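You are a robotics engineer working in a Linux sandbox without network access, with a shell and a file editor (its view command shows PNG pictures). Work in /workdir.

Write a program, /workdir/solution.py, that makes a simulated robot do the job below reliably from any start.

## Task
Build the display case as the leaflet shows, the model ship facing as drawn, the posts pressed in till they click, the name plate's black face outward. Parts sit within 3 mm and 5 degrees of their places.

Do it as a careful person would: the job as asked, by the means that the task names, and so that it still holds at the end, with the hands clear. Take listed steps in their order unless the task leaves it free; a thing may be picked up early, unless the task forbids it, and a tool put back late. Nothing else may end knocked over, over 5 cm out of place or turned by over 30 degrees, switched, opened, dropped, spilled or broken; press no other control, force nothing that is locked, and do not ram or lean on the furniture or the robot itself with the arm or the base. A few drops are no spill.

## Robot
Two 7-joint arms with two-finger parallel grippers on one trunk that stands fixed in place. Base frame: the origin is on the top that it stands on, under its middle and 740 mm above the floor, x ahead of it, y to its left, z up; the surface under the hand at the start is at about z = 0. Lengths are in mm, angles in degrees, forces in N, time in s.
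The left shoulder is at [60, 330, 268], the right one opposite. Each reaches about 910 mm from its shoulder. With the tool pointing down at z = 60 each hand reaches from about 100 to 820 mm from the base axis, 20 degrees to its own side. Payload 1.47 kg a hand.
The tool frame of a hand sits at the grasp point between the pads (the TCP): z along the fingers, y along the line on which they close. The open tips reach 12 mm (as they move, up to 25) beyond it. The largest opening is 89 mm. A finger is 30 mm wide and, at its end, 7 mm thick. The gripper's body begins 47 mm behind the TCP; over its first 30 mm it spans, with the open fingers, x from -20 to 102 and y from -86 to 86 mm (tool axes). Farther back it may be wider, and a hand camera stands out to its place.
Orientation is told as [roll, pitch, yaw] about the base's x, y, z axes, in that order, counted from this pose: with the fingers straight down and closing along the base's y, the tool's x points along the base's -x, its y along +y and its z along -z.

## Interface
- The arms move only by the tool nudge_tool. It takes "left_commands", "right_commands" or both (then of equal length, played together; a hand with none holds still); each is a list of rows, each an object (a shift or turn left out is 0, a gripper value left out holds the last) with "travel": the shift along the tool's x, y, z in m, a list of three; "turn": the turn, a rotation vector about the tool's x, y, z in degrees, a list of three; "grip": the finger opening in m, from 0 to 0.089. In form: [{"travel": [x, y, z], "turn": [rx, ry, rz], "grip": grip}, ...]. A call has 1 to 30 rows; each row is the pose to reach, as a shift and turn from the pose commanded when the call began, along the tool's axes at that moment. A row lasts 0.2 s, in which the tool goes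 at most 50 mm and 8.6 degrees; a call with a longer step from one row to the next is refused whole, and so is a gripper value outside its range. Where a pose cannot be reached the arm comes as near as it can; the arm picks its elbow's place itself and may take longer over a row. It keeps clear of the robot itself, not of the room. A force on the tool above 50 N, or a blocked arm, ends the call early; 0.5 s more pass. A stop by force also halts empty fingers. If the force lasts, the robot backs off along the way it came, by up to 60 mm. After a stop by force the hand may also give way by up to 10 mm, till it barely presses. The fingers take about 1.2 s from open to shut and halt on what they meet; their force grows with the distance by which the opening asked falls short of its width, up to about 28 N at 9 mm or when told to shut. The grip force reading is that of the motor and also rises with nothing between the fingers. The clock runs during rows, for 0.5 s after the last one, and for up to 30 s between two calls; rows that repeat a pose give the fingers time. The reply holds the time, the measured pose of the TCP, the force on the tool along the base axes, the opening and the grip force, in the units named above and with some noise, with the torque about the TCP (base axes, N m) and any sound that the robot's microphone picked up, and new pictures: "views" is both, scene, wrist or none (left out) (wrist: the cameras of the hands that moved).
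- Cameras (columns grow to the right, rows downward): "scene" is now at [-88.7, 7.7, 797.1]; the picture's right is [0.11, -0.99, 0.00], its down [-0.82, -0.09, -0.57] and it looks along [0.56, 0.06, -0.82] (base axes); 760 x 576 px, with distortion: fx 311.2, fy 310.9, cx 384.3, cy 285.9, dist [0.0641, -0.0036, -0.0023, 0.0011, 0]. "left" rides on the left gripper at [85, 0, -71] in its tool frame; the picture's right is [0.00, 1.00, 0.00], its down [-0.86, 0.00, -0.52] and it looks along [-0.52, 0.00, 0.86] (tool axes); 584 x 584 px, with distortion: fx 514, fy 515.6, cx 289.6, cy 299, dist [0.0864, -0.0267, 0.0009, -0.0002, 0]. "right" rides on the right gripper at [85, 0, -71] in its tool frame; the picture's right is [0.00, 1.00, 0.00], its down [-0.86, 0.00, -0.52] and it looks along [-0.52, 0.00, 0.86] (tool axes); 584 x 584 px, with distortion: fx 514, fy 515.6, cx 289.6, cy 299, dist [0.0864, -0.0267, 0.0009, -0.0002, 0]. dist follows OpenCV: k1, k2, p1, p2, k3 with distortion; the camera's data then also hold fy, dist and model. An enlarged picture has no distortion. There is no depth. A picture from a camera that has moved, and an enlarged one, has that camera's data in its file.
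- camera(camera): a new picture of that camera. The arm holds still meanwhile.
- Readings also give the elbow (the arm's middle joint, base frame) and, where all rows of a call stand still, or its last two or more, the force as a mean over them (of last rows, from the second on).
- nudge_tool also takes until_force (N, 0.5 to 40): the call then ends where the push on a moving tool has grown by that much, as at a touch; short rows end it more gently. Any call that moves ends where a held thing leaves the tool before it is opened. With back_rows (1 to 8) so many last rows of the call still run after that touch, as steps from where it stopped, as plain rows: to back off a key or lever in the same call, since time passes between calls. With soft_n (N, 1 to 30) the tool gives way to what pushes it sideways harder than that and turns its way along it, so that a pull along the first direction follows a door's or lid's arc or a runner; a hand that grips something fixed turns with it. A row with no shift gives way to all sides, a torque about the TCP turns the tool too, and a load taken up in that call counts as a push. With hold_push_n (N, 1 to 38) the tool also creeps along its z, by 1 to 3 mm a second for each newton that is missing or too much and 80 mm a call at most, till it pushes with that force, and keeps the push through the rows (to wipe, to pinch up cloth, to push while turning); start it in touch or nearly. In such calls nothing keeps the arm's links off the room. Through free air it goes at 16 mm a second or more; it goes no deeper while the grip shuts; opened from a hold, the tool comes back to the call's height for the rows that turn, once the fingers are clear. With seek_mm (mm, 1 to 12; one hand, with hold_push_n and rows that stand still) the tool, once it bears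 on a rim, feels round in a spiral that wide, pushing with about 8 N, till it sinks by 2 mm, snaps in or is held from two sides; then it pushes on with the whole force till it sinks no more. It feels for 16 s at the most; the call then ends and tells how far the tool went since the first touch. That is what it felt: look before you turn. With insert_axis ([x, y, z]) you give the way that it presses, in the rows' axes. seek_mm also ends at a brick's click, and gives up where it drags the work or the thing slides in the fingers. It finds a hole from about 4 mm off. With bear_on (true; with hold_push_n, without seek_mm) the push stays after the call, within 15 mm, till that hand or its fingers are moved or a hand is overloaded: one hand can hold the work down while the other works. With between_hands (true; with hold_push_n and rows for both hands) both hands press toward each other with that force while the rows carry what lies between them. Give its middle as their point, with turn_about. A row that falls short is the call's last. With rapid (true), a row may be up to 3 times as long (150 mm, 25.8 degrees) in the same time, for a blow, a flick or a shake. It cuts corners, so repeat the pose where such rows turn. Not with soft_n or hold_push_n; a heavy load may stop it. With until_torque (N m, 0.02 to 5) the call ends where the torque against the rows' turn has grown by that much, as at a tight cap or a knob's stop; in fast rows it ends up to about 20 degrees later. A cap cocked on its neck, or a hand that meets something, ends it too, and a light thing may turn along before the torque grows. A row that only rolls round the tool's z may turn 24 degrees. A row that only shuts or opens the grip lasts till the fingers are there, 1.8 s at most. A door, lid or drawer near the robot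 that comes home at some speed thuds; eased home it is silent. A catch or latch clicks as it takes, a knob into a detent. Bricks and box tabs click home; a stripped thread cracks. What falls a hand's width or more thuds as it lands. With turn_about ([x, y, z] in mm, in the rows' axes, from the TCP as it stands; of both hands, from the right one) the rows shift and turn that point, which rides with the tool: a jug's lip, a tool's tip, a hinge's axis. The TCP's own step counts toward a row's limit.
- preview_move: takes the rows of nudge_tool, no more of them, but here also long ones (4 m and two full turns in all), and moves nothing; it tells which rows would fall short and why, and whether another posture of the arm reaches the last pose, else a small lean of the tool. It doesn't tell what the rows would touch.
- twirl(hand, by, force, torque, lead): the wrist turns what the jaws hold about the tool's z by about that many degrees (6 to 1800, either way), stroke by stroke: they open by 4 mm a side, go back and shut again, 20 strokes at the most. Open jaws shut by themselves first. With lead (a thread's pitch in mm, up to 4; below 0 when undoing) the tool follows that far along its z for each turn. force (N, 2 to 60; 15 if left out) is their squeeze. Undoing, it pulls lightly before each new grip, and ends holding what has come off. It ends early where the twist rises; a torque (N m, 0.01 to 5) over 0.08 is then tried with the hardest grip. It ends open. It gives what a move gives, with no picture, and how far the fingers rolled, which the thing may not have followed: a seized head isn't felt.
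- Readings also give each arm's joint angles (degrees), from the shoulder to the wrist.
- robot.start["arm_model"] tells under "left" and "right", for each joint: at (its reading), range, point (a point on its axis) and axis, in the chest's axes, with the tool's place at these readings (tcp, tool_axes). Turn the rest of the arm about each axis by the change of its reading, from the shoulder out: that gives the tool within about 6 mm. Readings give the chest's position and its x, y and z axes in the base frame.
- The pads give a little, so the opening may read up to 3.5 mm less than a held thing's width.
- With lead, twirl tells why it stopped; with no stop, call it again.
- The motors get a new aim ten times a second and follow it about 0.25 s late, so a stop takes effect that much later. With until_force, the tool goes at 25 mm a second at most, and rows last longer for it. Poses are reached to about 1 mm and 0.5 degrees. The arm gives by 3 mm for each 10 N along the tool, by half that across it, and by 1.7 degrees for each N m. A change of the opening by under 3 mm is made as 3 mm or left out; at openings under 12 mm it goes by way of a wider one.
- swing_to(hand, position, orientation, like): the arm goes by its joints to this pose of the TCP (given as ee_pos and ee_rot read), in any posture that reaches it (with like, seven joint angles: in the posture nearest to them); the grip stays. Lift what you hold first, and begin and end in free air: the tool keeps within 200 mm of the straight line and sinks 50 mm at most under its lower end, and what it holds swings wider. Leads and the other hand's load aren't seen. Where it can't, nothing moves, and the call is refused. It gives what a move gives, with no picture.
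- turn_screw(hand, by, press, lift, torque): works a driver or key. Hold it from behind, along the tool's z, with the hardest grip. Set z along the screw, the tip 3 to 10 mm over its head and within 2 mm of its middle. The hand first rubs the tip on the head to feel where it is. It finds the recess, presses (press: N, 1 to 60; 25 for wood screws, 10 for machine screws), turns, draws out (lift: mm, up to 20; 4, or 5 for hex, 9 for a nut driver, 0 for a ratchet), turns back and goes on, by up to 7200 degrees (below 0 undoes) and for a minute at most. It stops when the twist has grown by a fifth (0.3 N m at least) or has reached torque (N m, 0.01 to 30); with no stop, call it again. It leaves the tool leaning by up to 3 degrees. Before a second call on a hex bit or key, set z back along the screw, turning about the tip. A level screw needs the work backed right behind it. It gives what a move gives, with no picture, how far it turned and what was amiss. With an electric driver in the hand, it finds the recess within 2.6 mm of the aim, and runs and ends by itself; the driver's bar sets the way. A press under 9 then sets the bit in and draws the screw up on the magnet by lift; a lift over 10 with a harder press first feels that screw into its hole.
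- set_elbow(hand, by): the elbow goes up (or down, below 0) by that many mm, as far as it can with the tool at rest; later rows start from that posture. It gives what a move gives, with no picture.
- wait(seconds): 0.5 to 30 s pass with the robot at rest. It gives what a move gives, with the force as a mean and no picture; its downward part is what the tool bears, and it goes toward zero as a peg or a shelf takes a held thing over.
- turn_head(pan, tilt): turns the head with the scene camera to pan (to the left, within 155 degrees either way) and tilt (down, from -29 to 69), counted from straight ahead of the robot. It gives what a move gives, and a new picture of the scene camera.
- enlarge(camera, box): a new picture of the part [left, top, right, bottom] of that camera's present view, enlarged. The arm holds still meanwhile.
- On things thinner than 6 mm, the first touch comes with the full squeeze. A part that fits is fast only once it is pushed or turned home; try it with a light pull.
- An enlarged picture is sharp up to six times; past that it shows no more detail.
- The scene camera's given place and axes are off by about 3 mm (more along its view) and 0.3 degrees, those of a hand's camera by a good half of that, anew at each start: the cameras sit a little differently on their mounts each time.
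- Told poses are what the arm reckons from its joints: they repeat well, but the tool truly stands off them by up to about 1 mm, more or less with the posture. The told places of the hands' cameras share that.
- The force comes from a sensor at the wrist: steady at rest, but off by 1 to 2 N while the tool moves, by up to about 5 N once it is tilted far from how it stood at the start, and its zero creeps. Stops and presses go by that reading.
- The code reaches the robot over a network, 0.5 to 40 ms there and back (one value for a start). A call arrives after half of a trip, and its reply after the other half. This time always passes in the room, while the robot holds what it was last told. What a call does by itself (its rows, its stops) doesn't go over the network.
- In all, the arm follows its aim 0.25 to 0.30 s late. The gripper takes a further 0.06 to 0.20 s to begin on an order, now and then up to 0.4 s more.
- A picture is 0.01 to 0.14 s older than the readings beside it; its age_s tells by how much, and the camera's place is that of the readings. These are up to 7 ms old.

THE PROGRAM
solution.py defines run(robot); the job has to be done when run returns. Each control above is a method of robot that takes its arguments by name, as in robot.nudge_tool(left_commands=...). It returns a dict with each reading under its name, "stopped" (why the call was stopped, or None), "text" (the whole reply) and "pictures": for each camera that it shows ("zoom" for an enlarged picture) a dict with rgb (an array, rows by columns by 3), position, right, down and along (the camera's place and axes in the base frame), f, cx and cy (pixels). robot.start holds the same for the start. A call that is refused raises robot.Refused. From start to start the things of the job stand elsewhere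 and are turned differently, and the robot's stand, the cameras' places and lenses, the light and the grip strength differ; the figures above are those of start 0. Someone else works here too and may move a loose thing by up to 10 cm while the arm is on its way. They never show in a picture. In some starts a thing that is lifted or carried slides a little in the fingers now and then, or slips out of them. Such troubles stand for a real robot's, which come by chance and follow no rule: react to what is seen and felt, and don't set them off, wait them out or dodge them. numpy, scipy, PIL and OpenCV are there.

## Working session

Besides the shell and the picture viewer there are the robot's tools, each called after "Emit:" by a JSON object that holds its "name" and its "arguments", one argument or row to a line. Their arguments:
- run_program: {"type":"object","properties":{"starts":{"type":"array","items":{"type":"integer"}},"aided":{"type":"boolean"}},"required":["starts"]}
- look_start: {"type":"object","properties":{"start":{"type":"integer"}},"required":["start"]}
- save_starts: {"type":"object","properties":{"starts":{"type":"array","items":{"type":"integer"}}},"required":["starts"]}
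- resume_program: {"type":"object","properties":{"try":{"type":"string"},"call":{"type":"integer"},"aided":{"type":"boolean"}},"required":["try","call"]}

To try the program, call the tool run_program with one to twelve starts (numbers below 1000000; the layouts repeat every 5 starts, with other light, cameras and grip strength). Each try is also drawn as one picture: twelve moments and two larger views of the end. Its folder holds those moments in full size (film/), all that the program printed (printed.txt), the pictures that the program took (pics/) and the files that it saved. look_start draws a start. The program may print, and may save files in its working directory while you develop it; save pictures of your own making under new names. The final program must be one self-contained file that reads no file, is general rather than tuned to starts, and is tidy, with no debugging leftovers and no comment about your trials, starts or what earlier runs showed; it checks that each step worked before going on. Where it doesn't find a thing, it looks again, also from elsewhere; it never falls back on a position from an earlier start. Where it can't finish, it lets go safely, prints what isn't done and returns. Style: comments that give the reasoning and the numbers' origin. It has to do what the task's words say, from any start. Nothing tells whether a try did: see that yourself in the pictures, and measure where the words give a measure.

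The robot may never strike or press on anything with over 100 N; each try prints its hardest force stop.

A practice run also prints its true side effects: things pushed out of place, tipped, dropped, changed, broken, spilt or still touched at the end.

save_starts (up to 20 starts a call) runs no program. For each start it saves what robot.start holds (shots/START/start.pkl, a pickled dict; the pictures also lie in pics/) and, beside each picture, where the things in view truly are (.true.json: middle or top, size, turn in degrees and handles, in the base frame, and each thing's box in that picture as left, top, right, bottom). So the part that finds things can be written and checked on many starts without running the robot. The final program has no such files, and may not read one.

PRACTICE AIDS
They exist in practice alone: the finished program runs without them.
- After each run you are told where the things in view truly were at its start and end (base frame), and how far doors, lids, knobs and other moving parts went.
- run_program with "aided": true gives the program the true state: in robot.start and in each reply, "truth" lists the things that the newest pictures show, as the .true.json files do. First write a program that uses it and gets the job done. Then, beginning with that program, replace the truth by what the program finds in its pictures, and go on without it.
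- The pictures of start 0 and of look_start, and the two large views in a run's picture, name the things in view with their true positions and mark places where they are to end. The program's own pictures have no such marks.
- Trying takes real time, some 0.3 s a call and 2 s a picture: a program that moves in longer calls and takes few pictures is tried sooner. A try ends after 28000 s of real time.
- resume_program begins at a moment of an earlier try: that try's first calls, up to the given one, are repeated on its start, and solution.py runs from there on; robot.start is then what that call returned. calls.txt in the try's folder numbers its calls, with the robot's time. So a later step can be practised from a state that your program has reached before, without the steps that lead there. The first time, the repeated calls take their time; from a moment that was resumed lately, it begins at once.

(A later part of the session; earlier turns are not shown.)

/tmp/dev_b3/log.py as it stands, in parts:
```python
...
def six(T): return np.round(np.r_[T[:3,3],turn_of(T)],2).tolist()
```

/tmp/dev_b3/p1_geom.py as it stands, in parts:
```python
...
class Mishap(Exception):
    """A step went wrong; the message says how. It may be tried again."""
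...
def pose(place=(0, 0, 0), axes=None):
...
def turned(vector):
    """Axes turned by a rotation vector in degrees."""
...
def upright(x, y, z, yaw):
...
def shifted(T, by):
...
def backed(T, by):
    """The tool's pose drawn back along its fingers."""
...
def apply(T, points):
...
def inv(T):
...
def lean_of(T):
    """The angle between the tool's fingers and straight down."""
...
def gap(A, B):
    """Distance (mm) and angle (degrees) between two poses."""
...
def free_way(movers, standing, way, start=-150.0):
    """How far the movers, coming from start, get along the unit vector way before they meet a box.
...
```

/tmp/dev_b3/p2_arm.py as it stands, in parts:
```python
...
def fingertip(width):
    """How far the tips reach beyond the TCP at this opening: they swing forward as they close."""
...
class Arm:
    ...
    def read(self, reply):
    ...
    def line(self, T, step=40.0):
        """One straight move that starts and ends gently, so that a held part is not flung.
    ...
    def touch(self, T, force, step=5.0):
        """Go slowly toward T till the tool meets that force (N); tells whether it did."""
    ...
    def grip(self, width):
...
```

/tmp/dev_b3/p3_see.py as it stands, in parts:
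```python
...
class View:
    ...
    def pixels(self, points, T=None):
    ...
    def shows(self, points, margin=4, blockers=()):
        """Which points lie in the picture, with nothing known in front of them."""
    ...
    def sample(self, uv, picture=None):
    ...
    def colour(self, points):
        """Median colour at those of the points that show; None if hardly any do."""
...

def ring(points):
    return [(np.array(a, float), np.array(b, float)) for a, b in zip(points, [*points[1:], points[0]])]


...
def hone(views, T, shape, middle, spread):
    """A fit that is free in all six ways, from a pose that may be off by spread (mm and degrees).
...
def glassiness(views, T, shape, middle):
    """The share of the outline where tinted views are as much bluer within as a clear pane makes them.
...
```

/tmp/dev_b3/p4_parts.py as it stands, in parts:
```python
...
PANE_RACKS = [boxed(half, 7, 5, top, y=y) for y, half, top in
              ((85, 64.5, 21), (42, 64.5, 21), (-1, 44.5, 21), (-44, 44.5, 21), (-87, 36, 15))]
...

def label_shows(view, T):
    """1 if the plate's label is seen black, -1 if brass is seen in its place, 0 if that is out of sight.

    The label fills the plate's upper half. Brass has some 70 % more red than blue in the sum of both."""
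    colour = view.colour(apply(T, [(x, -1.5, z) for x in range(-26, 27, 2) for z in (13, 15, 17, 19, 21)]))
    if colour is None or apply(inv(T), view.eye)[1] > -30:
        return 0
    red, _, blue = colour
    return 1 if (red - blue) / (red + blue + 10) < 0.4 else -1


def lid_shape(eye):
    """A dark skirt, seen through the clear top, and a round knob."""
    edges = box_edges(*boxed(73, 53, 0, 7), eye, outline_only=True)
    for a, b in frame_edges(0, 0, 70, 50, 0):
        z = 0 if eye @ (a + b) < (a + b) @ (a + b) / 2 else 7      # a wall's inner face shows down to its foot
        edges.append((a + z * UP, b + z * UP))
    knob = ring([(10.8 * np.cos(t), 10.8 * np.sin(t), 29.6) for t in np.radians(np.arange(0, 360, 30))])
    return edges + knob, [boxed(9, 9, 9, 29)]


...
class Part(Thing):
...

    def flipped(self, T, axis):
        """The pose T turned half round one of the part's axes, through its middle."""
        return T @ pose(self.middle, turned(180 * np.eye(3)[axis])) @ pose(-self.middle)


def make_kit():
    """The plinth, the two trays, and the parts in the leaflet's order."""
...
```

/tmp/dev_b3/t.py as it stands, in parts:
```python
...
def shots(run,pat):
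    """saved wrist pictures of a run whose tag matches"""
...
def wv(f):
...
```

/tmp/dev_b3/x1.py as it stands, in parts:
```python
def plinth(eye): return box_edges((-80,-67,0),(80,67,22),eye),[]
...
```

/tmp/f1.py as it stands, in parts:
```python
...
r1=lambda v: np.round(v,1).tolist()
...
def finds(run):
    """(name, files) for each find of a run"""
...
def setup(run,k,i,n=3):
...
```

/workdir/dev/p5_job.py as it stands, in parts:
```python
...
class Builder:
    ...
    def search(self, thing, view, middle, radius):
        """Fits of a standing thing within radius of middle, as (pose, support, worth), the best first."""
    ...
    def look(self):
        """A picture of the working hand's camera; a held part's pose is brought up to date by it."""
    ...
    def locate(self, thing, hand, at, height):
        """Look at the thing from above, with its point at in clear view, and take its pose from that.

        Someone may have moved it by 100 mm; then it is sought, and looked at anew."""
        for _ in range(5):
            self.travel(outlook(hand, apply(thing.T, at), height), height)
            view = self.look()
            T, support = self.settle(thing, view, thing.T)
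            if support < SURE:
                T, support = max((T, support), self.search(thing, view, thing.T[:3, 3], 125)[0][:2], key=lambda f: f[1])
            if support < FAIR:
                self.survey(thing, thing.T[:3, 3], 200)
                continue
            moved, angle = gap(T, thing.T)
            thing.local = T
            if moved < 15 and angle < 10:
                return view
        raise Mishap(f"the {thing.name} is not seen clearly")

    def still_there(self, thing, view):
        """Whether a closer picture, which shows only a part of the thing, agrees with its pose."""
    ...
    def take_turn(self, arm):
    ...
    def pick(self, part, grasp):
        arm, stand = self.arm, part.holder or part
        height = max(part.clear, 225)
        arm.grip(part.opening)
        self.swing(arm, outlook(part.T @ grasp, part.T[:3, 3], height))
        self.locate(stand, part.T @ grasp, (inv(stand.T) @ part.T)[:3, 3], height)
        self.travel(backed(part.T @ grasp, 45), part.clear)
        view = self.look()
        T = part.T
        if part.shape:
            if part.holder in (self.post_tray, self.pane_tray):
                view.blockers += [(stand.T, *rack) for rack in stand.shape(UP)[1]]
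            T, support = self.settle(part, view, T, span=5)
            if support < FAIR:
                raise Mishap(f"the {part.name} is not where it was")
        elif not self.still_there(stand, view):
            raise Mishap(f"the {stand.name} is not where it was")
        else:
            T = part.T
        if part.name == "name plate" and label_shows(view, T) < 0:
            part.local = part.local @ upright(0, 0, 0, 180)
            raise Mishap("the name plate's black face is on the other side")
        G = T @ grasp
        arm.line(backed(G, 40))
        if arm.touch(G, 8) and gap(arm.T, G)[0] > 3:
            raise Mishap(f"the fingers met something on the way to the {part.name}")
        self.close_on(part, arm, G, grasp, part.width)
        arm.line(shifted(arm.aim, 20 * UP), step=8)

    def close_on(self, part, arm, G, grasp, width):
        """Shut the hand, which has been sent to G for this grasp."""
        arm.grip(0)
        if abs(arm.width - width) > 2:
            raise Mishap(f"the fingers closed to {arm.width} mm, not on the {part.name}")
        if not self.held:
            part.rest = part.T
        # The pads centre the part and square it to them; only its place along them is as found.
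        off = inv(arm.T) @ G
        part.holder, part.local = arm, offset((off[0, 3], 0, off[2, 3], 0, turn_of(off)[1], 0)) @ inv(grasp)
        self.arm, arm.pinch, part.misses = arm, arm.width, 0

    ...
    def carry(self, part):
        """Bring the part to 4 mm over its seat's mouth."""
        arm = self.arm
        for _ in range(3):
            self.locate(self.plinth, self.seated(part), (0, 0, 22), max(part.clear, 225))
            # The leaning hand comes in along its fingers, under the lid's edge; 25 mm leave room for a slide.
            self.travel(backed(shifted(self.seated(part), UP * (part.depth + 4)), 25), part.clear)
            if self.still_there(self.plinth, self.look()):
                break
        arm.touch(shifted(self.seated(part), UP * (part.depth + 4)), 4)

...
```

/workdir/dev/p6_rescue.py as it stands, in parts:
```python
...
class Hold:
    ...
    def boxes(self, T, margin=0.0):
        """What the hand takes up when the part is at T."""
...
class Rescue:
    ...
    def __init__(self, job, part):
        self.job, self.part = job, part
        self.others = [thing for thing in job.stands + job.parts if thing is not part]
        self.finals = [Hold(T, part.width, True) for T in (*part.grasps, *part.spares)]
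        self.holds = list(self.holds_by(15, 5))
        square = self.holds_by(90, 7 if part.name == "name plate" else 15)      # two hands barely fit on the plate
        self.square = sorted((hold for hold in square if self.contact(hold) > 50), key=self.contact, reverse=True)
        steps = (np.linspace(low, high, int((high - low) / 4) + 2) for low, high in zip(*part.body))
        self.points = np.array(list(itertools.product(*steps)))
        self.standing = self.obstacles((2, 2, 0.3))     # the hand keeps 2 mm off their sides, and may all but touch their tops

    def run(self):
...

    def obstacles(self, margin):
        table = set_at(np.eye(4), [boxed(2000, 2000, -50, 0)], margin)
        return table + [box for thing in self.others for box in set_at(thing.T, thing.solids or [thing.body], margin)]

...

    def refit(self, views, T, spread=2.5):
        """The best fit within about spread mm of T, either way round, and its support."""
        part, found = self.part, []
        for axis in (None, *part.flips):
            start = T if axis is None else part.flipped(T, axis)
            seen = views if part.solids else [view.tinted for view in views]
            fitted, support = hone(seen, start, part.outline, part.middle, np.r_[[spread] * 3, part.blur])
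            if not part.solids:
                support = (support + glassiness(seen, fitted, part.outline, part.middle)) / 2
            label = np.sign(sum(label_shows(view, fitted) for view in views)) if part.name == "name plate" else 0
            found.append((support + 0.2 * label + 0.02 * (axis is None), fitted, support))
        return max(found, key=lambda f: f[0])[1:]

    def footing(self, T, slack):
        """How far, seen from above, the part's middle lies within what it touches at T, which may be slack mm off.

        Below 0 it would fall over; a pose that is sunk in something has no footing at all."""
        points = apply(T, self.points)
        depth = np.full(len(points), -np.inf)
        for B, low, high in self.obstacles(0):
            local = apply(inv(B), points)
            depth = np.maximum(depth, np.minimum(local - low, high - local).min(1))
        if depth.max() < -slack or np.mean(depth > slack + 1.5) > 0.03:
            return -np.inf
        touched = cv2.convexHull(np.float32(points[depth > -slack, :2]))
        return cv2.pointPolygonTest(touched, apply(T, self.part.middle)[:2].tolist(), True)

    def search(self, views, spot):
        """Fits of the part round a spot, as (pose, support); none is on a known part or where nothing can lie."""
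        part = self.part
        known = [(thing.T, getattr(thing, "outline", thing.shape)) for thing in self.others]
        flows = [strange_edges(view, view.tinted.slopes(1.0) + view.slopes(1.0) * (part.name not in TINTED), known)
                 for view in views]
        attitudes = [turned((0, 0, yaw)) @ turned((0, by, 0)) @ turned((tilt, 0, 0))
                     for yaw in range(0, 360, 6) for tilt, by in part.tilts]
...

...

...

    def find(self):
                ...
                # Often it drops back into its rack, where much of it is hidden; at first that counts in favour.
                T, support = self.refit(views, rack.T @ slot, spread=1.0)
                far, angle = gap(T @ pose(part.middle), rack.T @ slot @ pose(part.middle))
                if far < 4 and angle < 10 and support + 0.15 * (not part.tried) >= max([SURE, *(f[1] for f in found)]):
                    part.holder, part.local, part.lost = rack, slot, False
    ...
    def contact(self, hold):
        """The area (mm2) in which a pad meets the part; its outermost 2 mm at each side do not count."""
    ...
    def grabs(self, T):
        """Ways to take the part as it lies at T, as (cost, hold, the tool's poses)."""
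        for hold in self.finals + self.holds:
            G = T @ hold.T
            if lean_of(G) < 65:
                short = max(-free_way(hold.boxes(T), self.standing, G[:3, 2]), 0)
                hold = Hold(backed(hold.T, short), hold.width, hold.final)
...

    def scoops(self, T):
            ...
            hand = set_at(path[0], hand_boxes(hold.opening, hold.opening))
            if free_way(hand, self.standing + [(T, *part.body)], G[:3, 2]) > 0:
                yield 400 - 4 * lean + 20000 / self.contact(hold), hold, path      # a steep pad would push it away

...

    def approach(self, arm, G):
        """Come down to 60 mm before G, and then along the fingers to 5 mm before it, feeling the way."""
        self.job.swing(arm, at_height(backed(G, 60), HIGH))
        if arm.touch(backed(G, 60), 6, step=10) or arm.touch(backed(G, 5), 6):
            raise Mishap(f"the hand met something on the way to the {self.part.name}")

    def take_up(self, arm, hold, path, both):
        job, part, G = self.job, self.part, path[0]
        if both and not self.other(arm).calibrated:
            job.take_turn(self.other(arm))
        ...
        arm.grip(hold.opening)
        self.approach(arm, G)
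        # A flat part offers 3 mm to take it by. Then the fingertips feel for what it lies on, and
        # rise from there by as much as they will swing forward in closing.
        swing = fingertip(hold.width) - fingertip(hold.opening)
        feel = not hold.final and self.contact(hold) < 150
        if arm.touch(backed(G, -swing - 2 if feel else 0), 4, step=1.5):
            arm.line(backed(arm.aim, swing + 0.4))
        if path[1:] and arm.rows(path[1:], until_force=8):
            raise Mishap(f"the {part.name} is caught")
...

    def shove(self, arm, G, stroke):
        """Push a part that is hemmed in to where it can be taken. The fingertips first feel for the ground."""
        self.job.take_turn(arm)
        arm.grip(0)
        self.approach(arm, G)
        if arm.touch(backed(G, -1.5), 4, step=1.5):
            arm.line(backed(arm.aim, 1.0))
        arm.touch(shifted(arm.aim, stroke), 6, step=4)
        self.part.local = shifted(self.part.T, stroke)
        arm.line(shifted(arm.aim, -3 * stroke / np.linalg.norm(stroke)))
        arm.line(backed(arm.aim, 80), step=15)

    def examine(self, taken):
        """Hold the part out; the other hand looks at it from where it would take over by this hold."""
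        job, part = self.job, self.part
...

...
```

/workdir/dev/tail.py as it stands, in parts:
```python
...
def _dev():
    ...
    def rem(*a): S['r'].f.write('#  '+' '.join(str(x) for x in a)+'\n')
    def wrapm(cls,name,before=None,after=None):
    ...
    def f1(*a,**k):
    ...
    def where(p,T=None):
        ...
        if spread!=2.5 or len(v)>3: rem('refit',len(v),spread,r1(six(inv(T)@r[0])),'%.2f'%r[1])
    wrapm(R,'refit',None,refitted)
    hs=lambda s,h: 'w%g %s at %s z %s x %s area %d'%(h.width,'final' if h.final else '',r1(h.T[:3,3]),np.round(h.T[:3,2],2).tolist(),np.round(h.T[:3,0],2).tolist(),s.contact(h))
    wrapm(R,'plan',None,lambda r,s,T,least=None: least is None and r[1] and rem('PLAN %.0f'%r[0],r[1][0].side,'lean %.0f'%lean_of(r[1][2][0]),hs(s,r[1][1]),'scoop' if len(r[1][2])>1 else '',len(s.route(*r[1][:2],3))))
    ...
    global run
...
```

View /tmp/a.png

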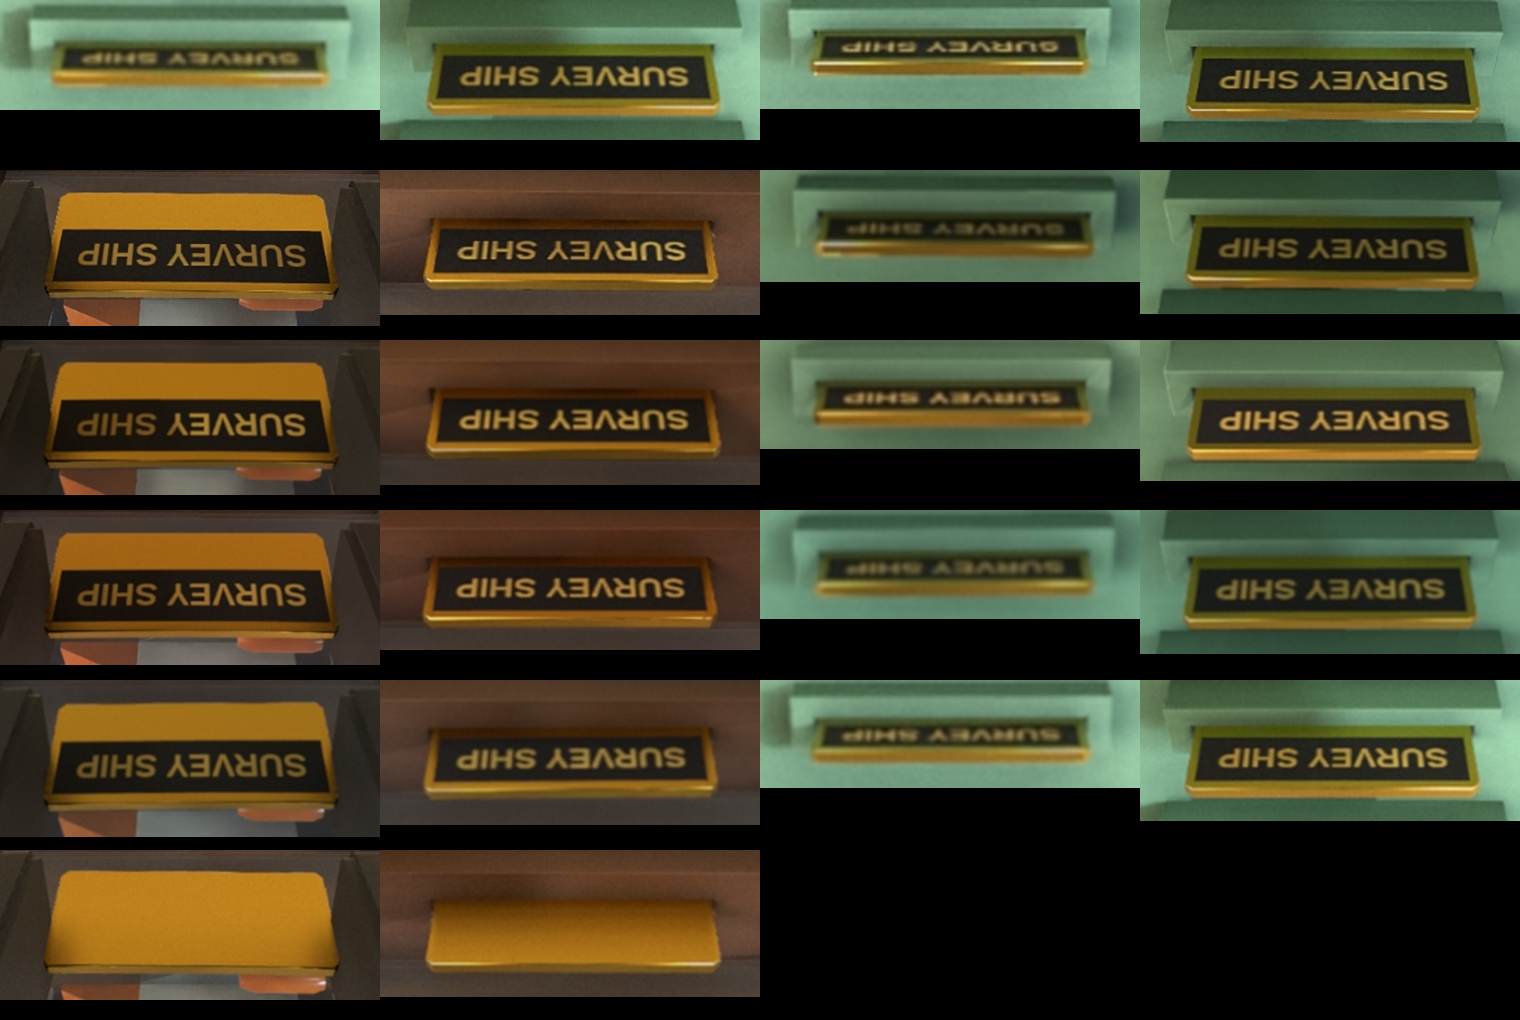

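```bash
cd /workdir; dev/lg runs/026_start25 '^(449|45[0-8]) ' 230; dev/lg runs/026_start25 '^(36[6-9]|37[0-6]) ' 230
```

```text
449 r  n=1 [0.0,0.0,0.0] g=0.0 | p=[597.7,-387.0,259.9] r=[-0.1,0.2,80.0] F=[0.4,0.1,0.0] M=[-0.02,0.04,0.0] w=0.0 gf=18.7  
450 swing r {'hand': 'right'} | p=[491.6,-297.2,300.2] r=[0.1,0.3,-177.0] F=[0.0,-0.4,-0.2] M=[0.05,-0.04,-0.01] w=0.0 gf=18.8  
451 r {'until_force': 6} n=21 [-1.1,-0.5,209.8] | p=[490.5,-296.7,90.1] r=[0.2,-0.3,-177.2] F=[0.3,-0.2,-0.2] M=[0.02,0.01,0.0] w=0.0 gf=19.5  
452 r {'until_force': 6} n=11 [1.1,0.3,54.8] | p=[491.5,-296.7,35.6] r=[0.2,-0.3,-177.2] F=[0.0,-0.2,0.0] M=[0.02,-0.04,0.01] w=0.0 gf=19.2  
453 r {'until_force': 4} n=5 [0.1,0.2,6.6] | p=[491.4,-296.7,29.4] r=[0.2,-0.3,-177.2] F=[-0.4,-0.2,1.1] M=[0.0,-0.04,0.02] w=0.0 gf=18.7  
454 r {'until_force': 6} n=8 [29.0,-0.0,-0.0] | p=[513.1,-296.4,29.4] r=[0.2,-0.2,-177.2] F=[0.4,-0.6,0.4] M=[0.07,-0.03,0.0] w=0.0 gf=18.9 TOUCH 
455 r  n=1 [-3.0,0.0,0.0] | p=[511.4,-295.7,29.5] r=[0.2,-0.1,-177.2] F=[1.2,-0.6,2.3] M=[0.02,-0.09,-0.01] w=0.0 gf=18.8  
456 r  n=9 [0.0,0.0,-80.0] | p=[511.0,-295.9,108.7] r=[-0.3,-0.2,-177.1] F=[0.0,0.0,0.2] M=[-0.02,-0.02,0.01] w=0.0 gf=18.6  
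457 r  n=1 [0.0,0.0,0.0] g=0.089 | p=[511.1,-295.8,108.5] r=[-0.3,-0.2,-177.1] F=[0.1,0.0,0.0] M=[-0.01,-0.02,0.01] w=88.3 gf=0.0  
458 r  n=6 [-0.2,-0.1,-116.1] | p=[510.5,-295.8,225.3] r=[-0.3,-0.2,-177.1] F=[0.0,-0.3,0.2] M=[0.03,-0.03,0.0] w=88.3 gf=0.0  
366 r  n=6 [0.3,-0.5,112.5] | p=[552.6,-209.1,82.8] r=[-0.2,-14.7,-177.4] F=[0.0,0.1,0.4] M=[-0.01,-0.06,0.0] w=71.9 gf=0.0  
367 wait r {'seconds': 0.8} | p=[552.5,-209.1,83.1] r=[-0.2,-14.6,-177.4] F=[-0.1,0.0,0.4] M=[0.01,-0.07,0.0] w=71.9 gf=0.1  
368 camera {'camera': 'right'} 
369 r  n=1 [-0.5,-0.1,4.8] | p=[550.9,-208.2,78.2] r=[-0.1,-15.1,-177.4] F=[0.1,-0.2,0.3] M=[0.02,-0.04,0.0] w=71.9 gf=0.0  
370 r {'until_force': 8} n=8 [-0.1,0.3,39.9] | p=[540.6,-209.3,39.3] r=[-0.1,-15.1,-177.4] F=[0.0,-0.2,0.0] M=[0.03,-0.04,-0.01] w=71.9 gf=0.1  
371 r  n=1 [0.0,0.0,0.0] g=0.0 | p=[540.5,-209.2,39.3] r=[-0.1,-15.1,-177.4] F=[0.1,-0.1,0.2] M=[0.03,-0.03,0.0] w=60.1 gf=23.2  
372 r  n=6 [-5.2,-0.0,-19.3] | p=[540.5,-209.1,59.7] r=[-0.1,-15.0,-177.4] F=[0.2,-0.2,0.1] M=[0.02,-0.02,0.0] w=45.6 gf=1.0 stopped in row 6 (right hand): the held thing left the tool; the commanded pose is now the measured one 
373 r  n=1 [0.0,0.0,0.0] g=0.072 | p=[540.6,-209.1,59.6] r=[-0.1,-15.0,-177.5] F=[0.1,-0.1,0.2] M=[0.01,-0.03,0.0] w=72.5 gf=0.0  
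374 r  n=7 [0.1,0.0,-59.9] | p=[555.8,-208.8,117.4] r=[-0.1,-15.0,-177.5] F=[-0.2,0.0,-0.1] M=[0.0,-0.07,0.0] w=72.5 gf=0.1  
375 r  n=1 [0.0,0.0,0.0] g=0.089 | p=[555.7,-208.8,117.2] r=[-0.1,-15.0,-177.5] F=[-0.2,0.0,-0.2] M=[0.0,-0.07,0.0] w=88.7 gf=0.0  
376 r  n=6 [-27.8,-0.2,-103.9] | p=[555.6,-208.7,225.5] r=[-0.1,-15.0,-177.5] F=[0.0,-0.3,0.2] M=[0.04,-0.05,-0.01] w=88.7 gf=0.1  
```

```bash
cd /workdir; python3 - <<'E'
def rep(a,b):
    global s
    assert s.count(a)==1,(s.count(a),a); s=s.replace(a,b)
p='dev/p4_parts.py'; s=open(p).read()
a=s.index("def label_shows(view, T):"); b=s.index("def lid_shape(eye):")
s=s[:a]+'''def plate_colours(views, T):
    """The share of the plate's faces that is seen dark where its label would be, and as brass elsewhere.

    Yellowness is 0.5 to 0.6 for brass, and 0.35 at most for the label, the trays, the table and the plinth."""
    x, z = (grid.ravel() for grid in np.meshgrid(np.arange(-27, 28, 3), np.arange(2, 23, 1.5)))
    agree, area = 0.0, 1.0
    for view in views:
        eye = apply(inv(T), view.eye)
        points = apply(T, np.column_stack([x, np.full(len(x), 1.5 * np.sign(eye[1])), z]))
        red, green, blue = view.sample(view.pixels(points))[:, :3].T
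        brass = (red + green - 2 * blue) / (red + green + 2 * blue + 20) > 0.42
        dark = ~brass & (green < max(0.65 * np.median(view.rgb[::8, ::8, 1]), 60))
        weight = view.shows(points) * (eye[1] / np.linalg.norm(eye)) ** 2      # a face seen aslant is blurred
        agree += weight @ np.where((eye[1] < 0) & (z > 10), dark, brass)
        area += weight.sum()
    return agree / area


'''+s[b:]
rep('''    def flipped(self, T, axis):''','''    def wrong_way(self, view, T):
        """For the name plate, the axis about which the picture shows it to be turned half round from T; else None."""
        if self.name != "name plate":
            return None
        shares = [plate_colours([view], self.flipped(T, axis)) for axis in self.flips]
        return int(np.argmax(shares)) if max(shares) > plate_colours([view], T) + 0.2 else None

    def flipped(self, T, axis):''')
open(p,'w').write(s)

p='dev/p5_job.py'; s=open(p).read()
rep('''        if part.name == "name plate" and label_shows(view, T) < 0:
            part.local = part.local @ upright(0, 0, 0, 180)
            raise Mishap("the name plate's black face is on the other side")
''','''        self.check_side(part, view, T)
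''')
rep('''    def close_on(self, part, arm, G, grasp, width):''','''    def check_side(self, part, view, T):
        """The name plate's label must show where it would at T; if not, the plate has to be turned."""
        if part.name != "name plate":
            return
        axis = max(part.flips, key=lambda axis: plate_colours([view], part.flipped(T, axis)))
        if plate_colours([view], part.flipped(T, axis)) > plate_colours([view], T) + 0.2:
            part.local, part.lost = part.flipped(part.local, axis), True
            raise Mishap("the name plate is the wrong way round")

    def close_on(self, part, arm, G, grasp, width):''')
rep('''            if self.still_there(self.plinth, self.look()):
                break
''','''            view = self.look()
            if self.still_there(self.plinth, view):
                break
        self.check_side(part, view, part.T)
''')
open(p,'w').write(s)
p='dev/p4_parts.py'; s=open(p).read()
a=s.index("    def wrong_way"); b=s.index("    def flipped(self")
s=s[:a]+s[b:]
open(p,'w').write(s)

p='dev/p6_rescue.py'; s=open(p).read()
a=s.index("    def refit(self"); b=s.index("    def footing(self")
s=s[:a]+'''    def fit_near(self, views, T, spread):
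        """The best fit within about spread mm of T, and its support. Edges are many, so colours count as well."""
        part = self.part
        seen = views if part.solids else [view.tinted for view in views]
        T, support = hone(seen, T, part.outline, part.middle, np.r_[[spread] * 3, part.blur] * ([1] * 3 + [min(spread / 2, 1)] * 3))
        if part.name == "name plate":
            return T, (support + plate_colours(views, T)) / 2
        if not part.solids:
            return T, (support + glassiness(seen, T, part.outline, part.middle)) / 2
        return T, support

    def refit(self, views, T, spread=2.5):
        """The like for T and for its look-alikes that are turned half round; in doubt, T is the one."""
        starts = [T, *(self.part.flipped(T, axis) for axis in self.part.flips)]
        fits = [self.fit_near(views, start, spread) for start in starts]
        return max(fits, key=lambda found: found[1] + 0.02 * (found is fits[0]))

'''+s[b:]
rep("self.refit(views, rack.T @ slot, spread=1.0)","self.fit_near(views, rack.T @ slot, 1.0)")
rep('''        if arm.touch(backed(G, 60), 6, step=10) or arm.touch(backed(G, 5), 6):
            raise Mishap(f"the hand met something on the way to the {self.part.name}")
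''','''        if arm.touch(backed(G, 60), 6, step=10) or arm.touch(backed(G, 5), 6):
            raise Mishap(f"the hand met something on the way to the {self.part.name}")
        met = arm.touch(backed(G, -rise - 3.5 if feel else 0), 3, step=1.5)
        if met or feel:
            arm.line(backed(arm.aim, rise) if met else G)
''')
rep('''    def approach(self, arm, G):
        """Come down to 60 mm before G, and then along the fingers to 5 mm before it, feeling the way."""
''','''    def approach(self, arm, G, rise, feel):
        """Come down to 60 mm before G, and then along the fingers to it.

        Where the tips meet the ground there, they rise from it by so much; with feel, they seek it."""
''')
rep('''        self.approach(arm, G)
        # A flat part offers 3 mm to take it by. Then the fingertips feel for what it lies on, and
        # rise from there by as much as they will swing forward in closing.
        swing = fingertip(hold.width) - fingertip(hold.opening)
        feel = not hold.final and self.contact(hold) < 150
        if arm.touch(backed(G, -swing - 2 if feel else 0), 4, step=1.5):
            arm.line(backed(arm.aim, swing + 0.4))
''','''        # A flat part offers 3 mm to take it by, so its height is felt. The tips swing forward in closing.
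        swing = fingertip(hold.width) - fingertip(hold.opening)
        self.approach(arm, G, swing + 0.4, feel=not hold.final and not path[1:] and self.contact(hold) < 150)
''')
a=s.index("    def shove(self"); b=s.index("    def examine(self")
s=s[:a]+'''    def shove(self, arm, G, stroke):
        """Push a part that is hemmed in to where it can be taken. A light tray may go along, so it is looked at anew."""
        job, part = self.job, self.part
        job.take_turn(arm)
        arm.grip(0)
        self.approach(arm, G, 1.0, feel=True)
        start = arm.T
        arm.touch(shifted(arm.aim, stroke), 3, step=4)
        part.local = shifted(part.T, (arm.T - start)[:3, 3])
        arm.line(shifted(arm.aim, -3 * stroke / np.linalg.norm(stroke)))
        arm.line(backed(arm.aim, 80), step=15)
        job.locate(min(job.stands, key=lambda stand: gap(stand.T, G)[0]), G, (0, 0, 0), 260)

'''+s[b:]
rep('''        self.standing = self.obstacles((2, 2, 0.3))     # the hand keeps 2 mm off their sides, and may all but touch their tops
''','')
rep('''    def obstacles(self, margin):
        table''','''    def obstacles(self, margin=(2, 2, 0.3)):
        """Boxes round all else. The hand keeps 2 mm off their sides, and may all but touch their tops."""
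        table''')
rep('''        for hold in self.finals + self.holds:
            G = T @ hold.T
            if lean_of(G) < 65:
                short = max(-free_way(hold.boxes(T), self.standing, G[:3, 2]), 0)''','''        standing = self.obstacles()
        for hold in self.finals + self.holds:
            G = T @ hold.T
            if lean_of(G) < 65:
                short = max(-free_way(hold.boxes(T), standing, G[:3, 2]), 0)''')
rep('''        part = self.part
        for square, lean, depth in''','''        part, standing = self.part, self.obstacles()
        for square, lean, depth in''')
rep("free_way(hand, self.standing + [(T, *part.body)]","free_way(hand, standing + [(T, *part.body)]")
open(p,'w').write(s)
p='dev/tail.py'; s=open(p).read()
rep("    wrapm(R,'refit',None,refitted)\n","    wrapm(R,'refit',None,refitted); wrapm(R,'fit_near',None,lambda r,s,v,T,sp: sp==1.0 and rem('home?',r1(six(inv(T)@r[0])),'%.2f'%r[1]))\n")
open(p,'w').write(s)
E
grep -n "colour(\|label_shows\|self.standing" dev/p*.py; dev/mk
cat > /tmp/c2.py <<'E'
exec(open('/tmp/f1.py').read().split("if __name__")[0])
part=make_kit()[3][-1]
for d in sorted(glob.glob('/workdir/runs/016_*'))+sorted(glob.glob('/workdir/runs/02[26]_*')):
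    run=d.split('/')[-1]
    fs=shots(run,'pick name plate')[1:2]+shots(run,'carry name plate')[-1:]+shots(run,'inspect name plate')[:1]
    row=[]
    for f in fs:
        p,v=wv(f); T=p['world']['name plate13']
        if 'pick' in p['tag']: v.blockers+=[(p['world']['pane tray2'],*r) for r in PANE_RACKS]
        row.append(' '.join('%.2f'%plate_colours([v],X) for X in [T]+[part.flipped(T,a) for a in range(3)]))
    if row: print(run,' | '.join(row))
E
python3 /tmp/c2.py; cat /tmp/f2.py
```

```text
dev/p3_see.py:73:    def colour(self, points):
016_start24 0.91 0.26 0.28 0.25 | 0.70 0.58 0.35 0.53 | 0.56 0.27 0.52 0.32
016_start25 0.92 0.18 0.31 0.21
016_start26 0.89 0.15 0.33 0.23
016_start27 0.95 0.22 0.27 0.21 | 0.92 0.52 0.23 0.44 | 0.57 0.19 0.49 0.17
016_start28 0.92 0.15 0.31 0.19 | 0.92 0.50 0.22 0.43 | 0.57 0.19 0.49 0.16
016_start29 0.96 0.30 0.37 0.20 | 0.83 0.58 0.28 0.55 | 0.53 0.32 0.49 0.23
016_start30 0.95 0.17 0.28 0.20 | 0.92 0.51 0.22 0.43 | 0.61 0.14 0.56 0.15
016_start31 0.87 0.21 0.29 0.21 | 0.87 0.55 0.26 0.48 | 0.57 0.26 0.41 0.20
016_start32 0.83 0.28 0.38 0.11 | 0.92 0.52 0.23 0.44 | 0.66 0.25 0.52 0.21
016_start33 0.98 0.09 0.36 0.20 | 0.92 0.51 0.22 0.44 | 0.57 0.21 0.49 0.17
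016_start35 0.96 0.12 0.33 0.21 | 0.90 0.55 0.26 0.47 | 0.54 0.24 0.50 0.21
022_start5 0.97 0.21 0.26 0.21 | 0.92 0.56 0.27 0.49 | 0.56 0.27 0.49 0.21
026_start13 0.85 0.21 0.29 0.11 | 0.90 0.53 0.24 0.45 | 0.57 0.22 0.44 0.18
026_start25 0.95 0.17 0.31 0.23 | 0.43 1.00 0.43 0.99 | 0.16 0.78 0.64 0.72
026_start26 0.89 0.19 0.30 0.24 | 0.88 0.58 0.27 0.51 | 0.59 0.30 0.51 0.20
026_start34 0.92 0.38 0.30 0.26 | 0.86 0.57 0.29 0.52 | 0.54 0.33 0.47 0.26
__name__='x'; exec(open('/tmp/f1.py').read())
k=int(sys.argv[1]); cases=[]
for run in sorted(d.split('/')[-1] for d in glob.glob('/workdir/runs/02[125]_*')):
    prev=None
    for j,(name,fs) in enumerate(finds(run)):
        if name!=prev and len(fs)>=3: cases.append((run,j,name))
        prev=name
for run,j,name in cases[k::2]:
    p=ld(finds(run)[j][1][0]); W=p['world']
    idx=[int(n[len(name):])-3 for n in W if re.fullmatch(re.escape(name)+r'\d+',n)]
    i=min(idx,key=lambda i:-W[name+str(i+3)][2,3]*(np.linalg.norm(W[name+str(i+3)][:2,3]-W['plinth0'][:2,3])>90))
    R,vs,spot,tr,fs=setup(run,j,i); t0=time.time(); F=sorted(R.search(vs,spot),key=lambda f:-f[1])
    err=lambda T: min(np.linalg.norm(apply(T,R.part.middle)-c) for c,_ in tr) if tr else -1
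    print(run,name,[t for t in tr if len(tr)<2 or t[1]>3][:1],' '.join('%.2f/%.0f'%(s,err(T)) for T,s in F[:4]),'%.0fs'%(time.time()-t0),flush=True)
```

```bash
cd /workdir; python3 - <<'E'
def rep(a,b):
    global s
    assert s.count(a)==1,(s.count(a),a); s=s.replace(a,b)
p='dev/p3_see.py'; s=open(p).read()
a=s.index("\n    def colour(self"); b=s.index("\n\ndef ring(points)")
s=s[:a]+s[b:]
open(p,'w').write(s)
p='dev/p5_job.py'; s=open(p).read()
rep('''        axis = max(part.flips, key=lambda axis: plate_colours([view], part.flipped(T, axis)))
        if plate_colours([view], part.flipped(T, axis)) > plate_colours([view], T) + 0.2:
            part.local, part.lost = part.flipped(part.local, axis), True
''','''        shares = [plate_colours([view], part.flipped(T, axis)) + 0.05 * (axis == 2) for axis in range(3)]    # in doubt, upright
        if max(shares) > plate_colours([view], T) + 0.25:
            part.local, part.lost = part.flipped(part.local, np.argmax(shares)), part is self.held
''')
open(p,'w').write(s)
E
dev/mk; cat > /tmp/c3.py <<'E'
__name__='x'; exec(open('/tmp/f1.py').read())
for run in sorted(d.split('/')[-1] for d in glob.glob('/workdir/runs/02[1-6]_*'))[int(sys.argv[1])::2]:
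    prev=None
    for j,(name,fs) in enumerate(finds(run)):
        if name!=prev and len(fs)>=3 and name=='name plate':
            R,vs,spot,tr,fs=setup(run,j,10); t0=time.time(); F=sorted(R.search(vs,spot),key=lambda f:-f[1])
            err=lambda T: min(np.linalg.norm(apply(T,R.part.middle)-c) for c,_ in tr) if tr else -1
            H=B.pane_tray.T@pose((0,-87,8)); T,s=R.fit_near(vs,H,1.0)
            print(run,list(tr)[:1],' '.join('%.2f/%.0f'%(s,err(T)) for T,s in F[:4]),'home %.2f'%s,r1(gap(T@pose(R.part.middle),H@pose(R.part.middle))),'%.0fs'%(time.time()-t0),flush=True)
        prev=name
E
export OMP_NUM_THREADS=1; python3 /tmp/c3.py 0 & python3 /tmp/c3.py 1; wait
```

```text
021_start0 [((511.0, -243.0, 7.0), 90)] 0.82/1 0.81/1 0.80/1 0.79/1 home 0.27 [4.1, 13.2] 61s
021_start3 [((548.0, -210.0, 12.0), 118)] 0.91/1 0.90/1 0.90/1 0.90/1 home 0.36 [5.2, 2.7] 61s
025_start1 [((329.0, -40.0, 27.0), 0)] 0.57/1 0.47/11 0.45/6 0.44/5 home 0.25 [3.8, 16.0] 51s
022_start5 [((585.0, -209.0, 7.0), 116)] 0.94/1 0.40/12 0.16/60 0.12/60 home 0.17 [5.9, 18.7] 51s
025_start2 [((499.0, -103.0, 27.0), 0)] 0.54/2 0.50/4 0.50/4 0.50/4 home 0.49 [3.5, 10.5] 37s
026_start25 [((531.0, -210.0, 20.0), 0)] 0.23/84 0.21/91 0.16/67 home 0.55 [1.8, 11.6] 38s
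```

```bash
cd /workdir; python3 - <<'E'
def rep(a,b):
    global s
    assert s.count(a)==1,(s.count(a),a); s=s.replace(a,b)
p='dev/p6_rescue.py'; s=open(p).read()
rep('''                far, angle = gap(T @ pose(part.middle), rack.T @ slot @ pose(part.middle))
                if far < 4 and angle < 10 and support''','''                far = np.linalg.norm(apply(T - rack.T @ slot, part.middle))
                if far < 4 and support''')
open(p,'w').write(s)
E
dev/mk
```

```text
(no output)
```

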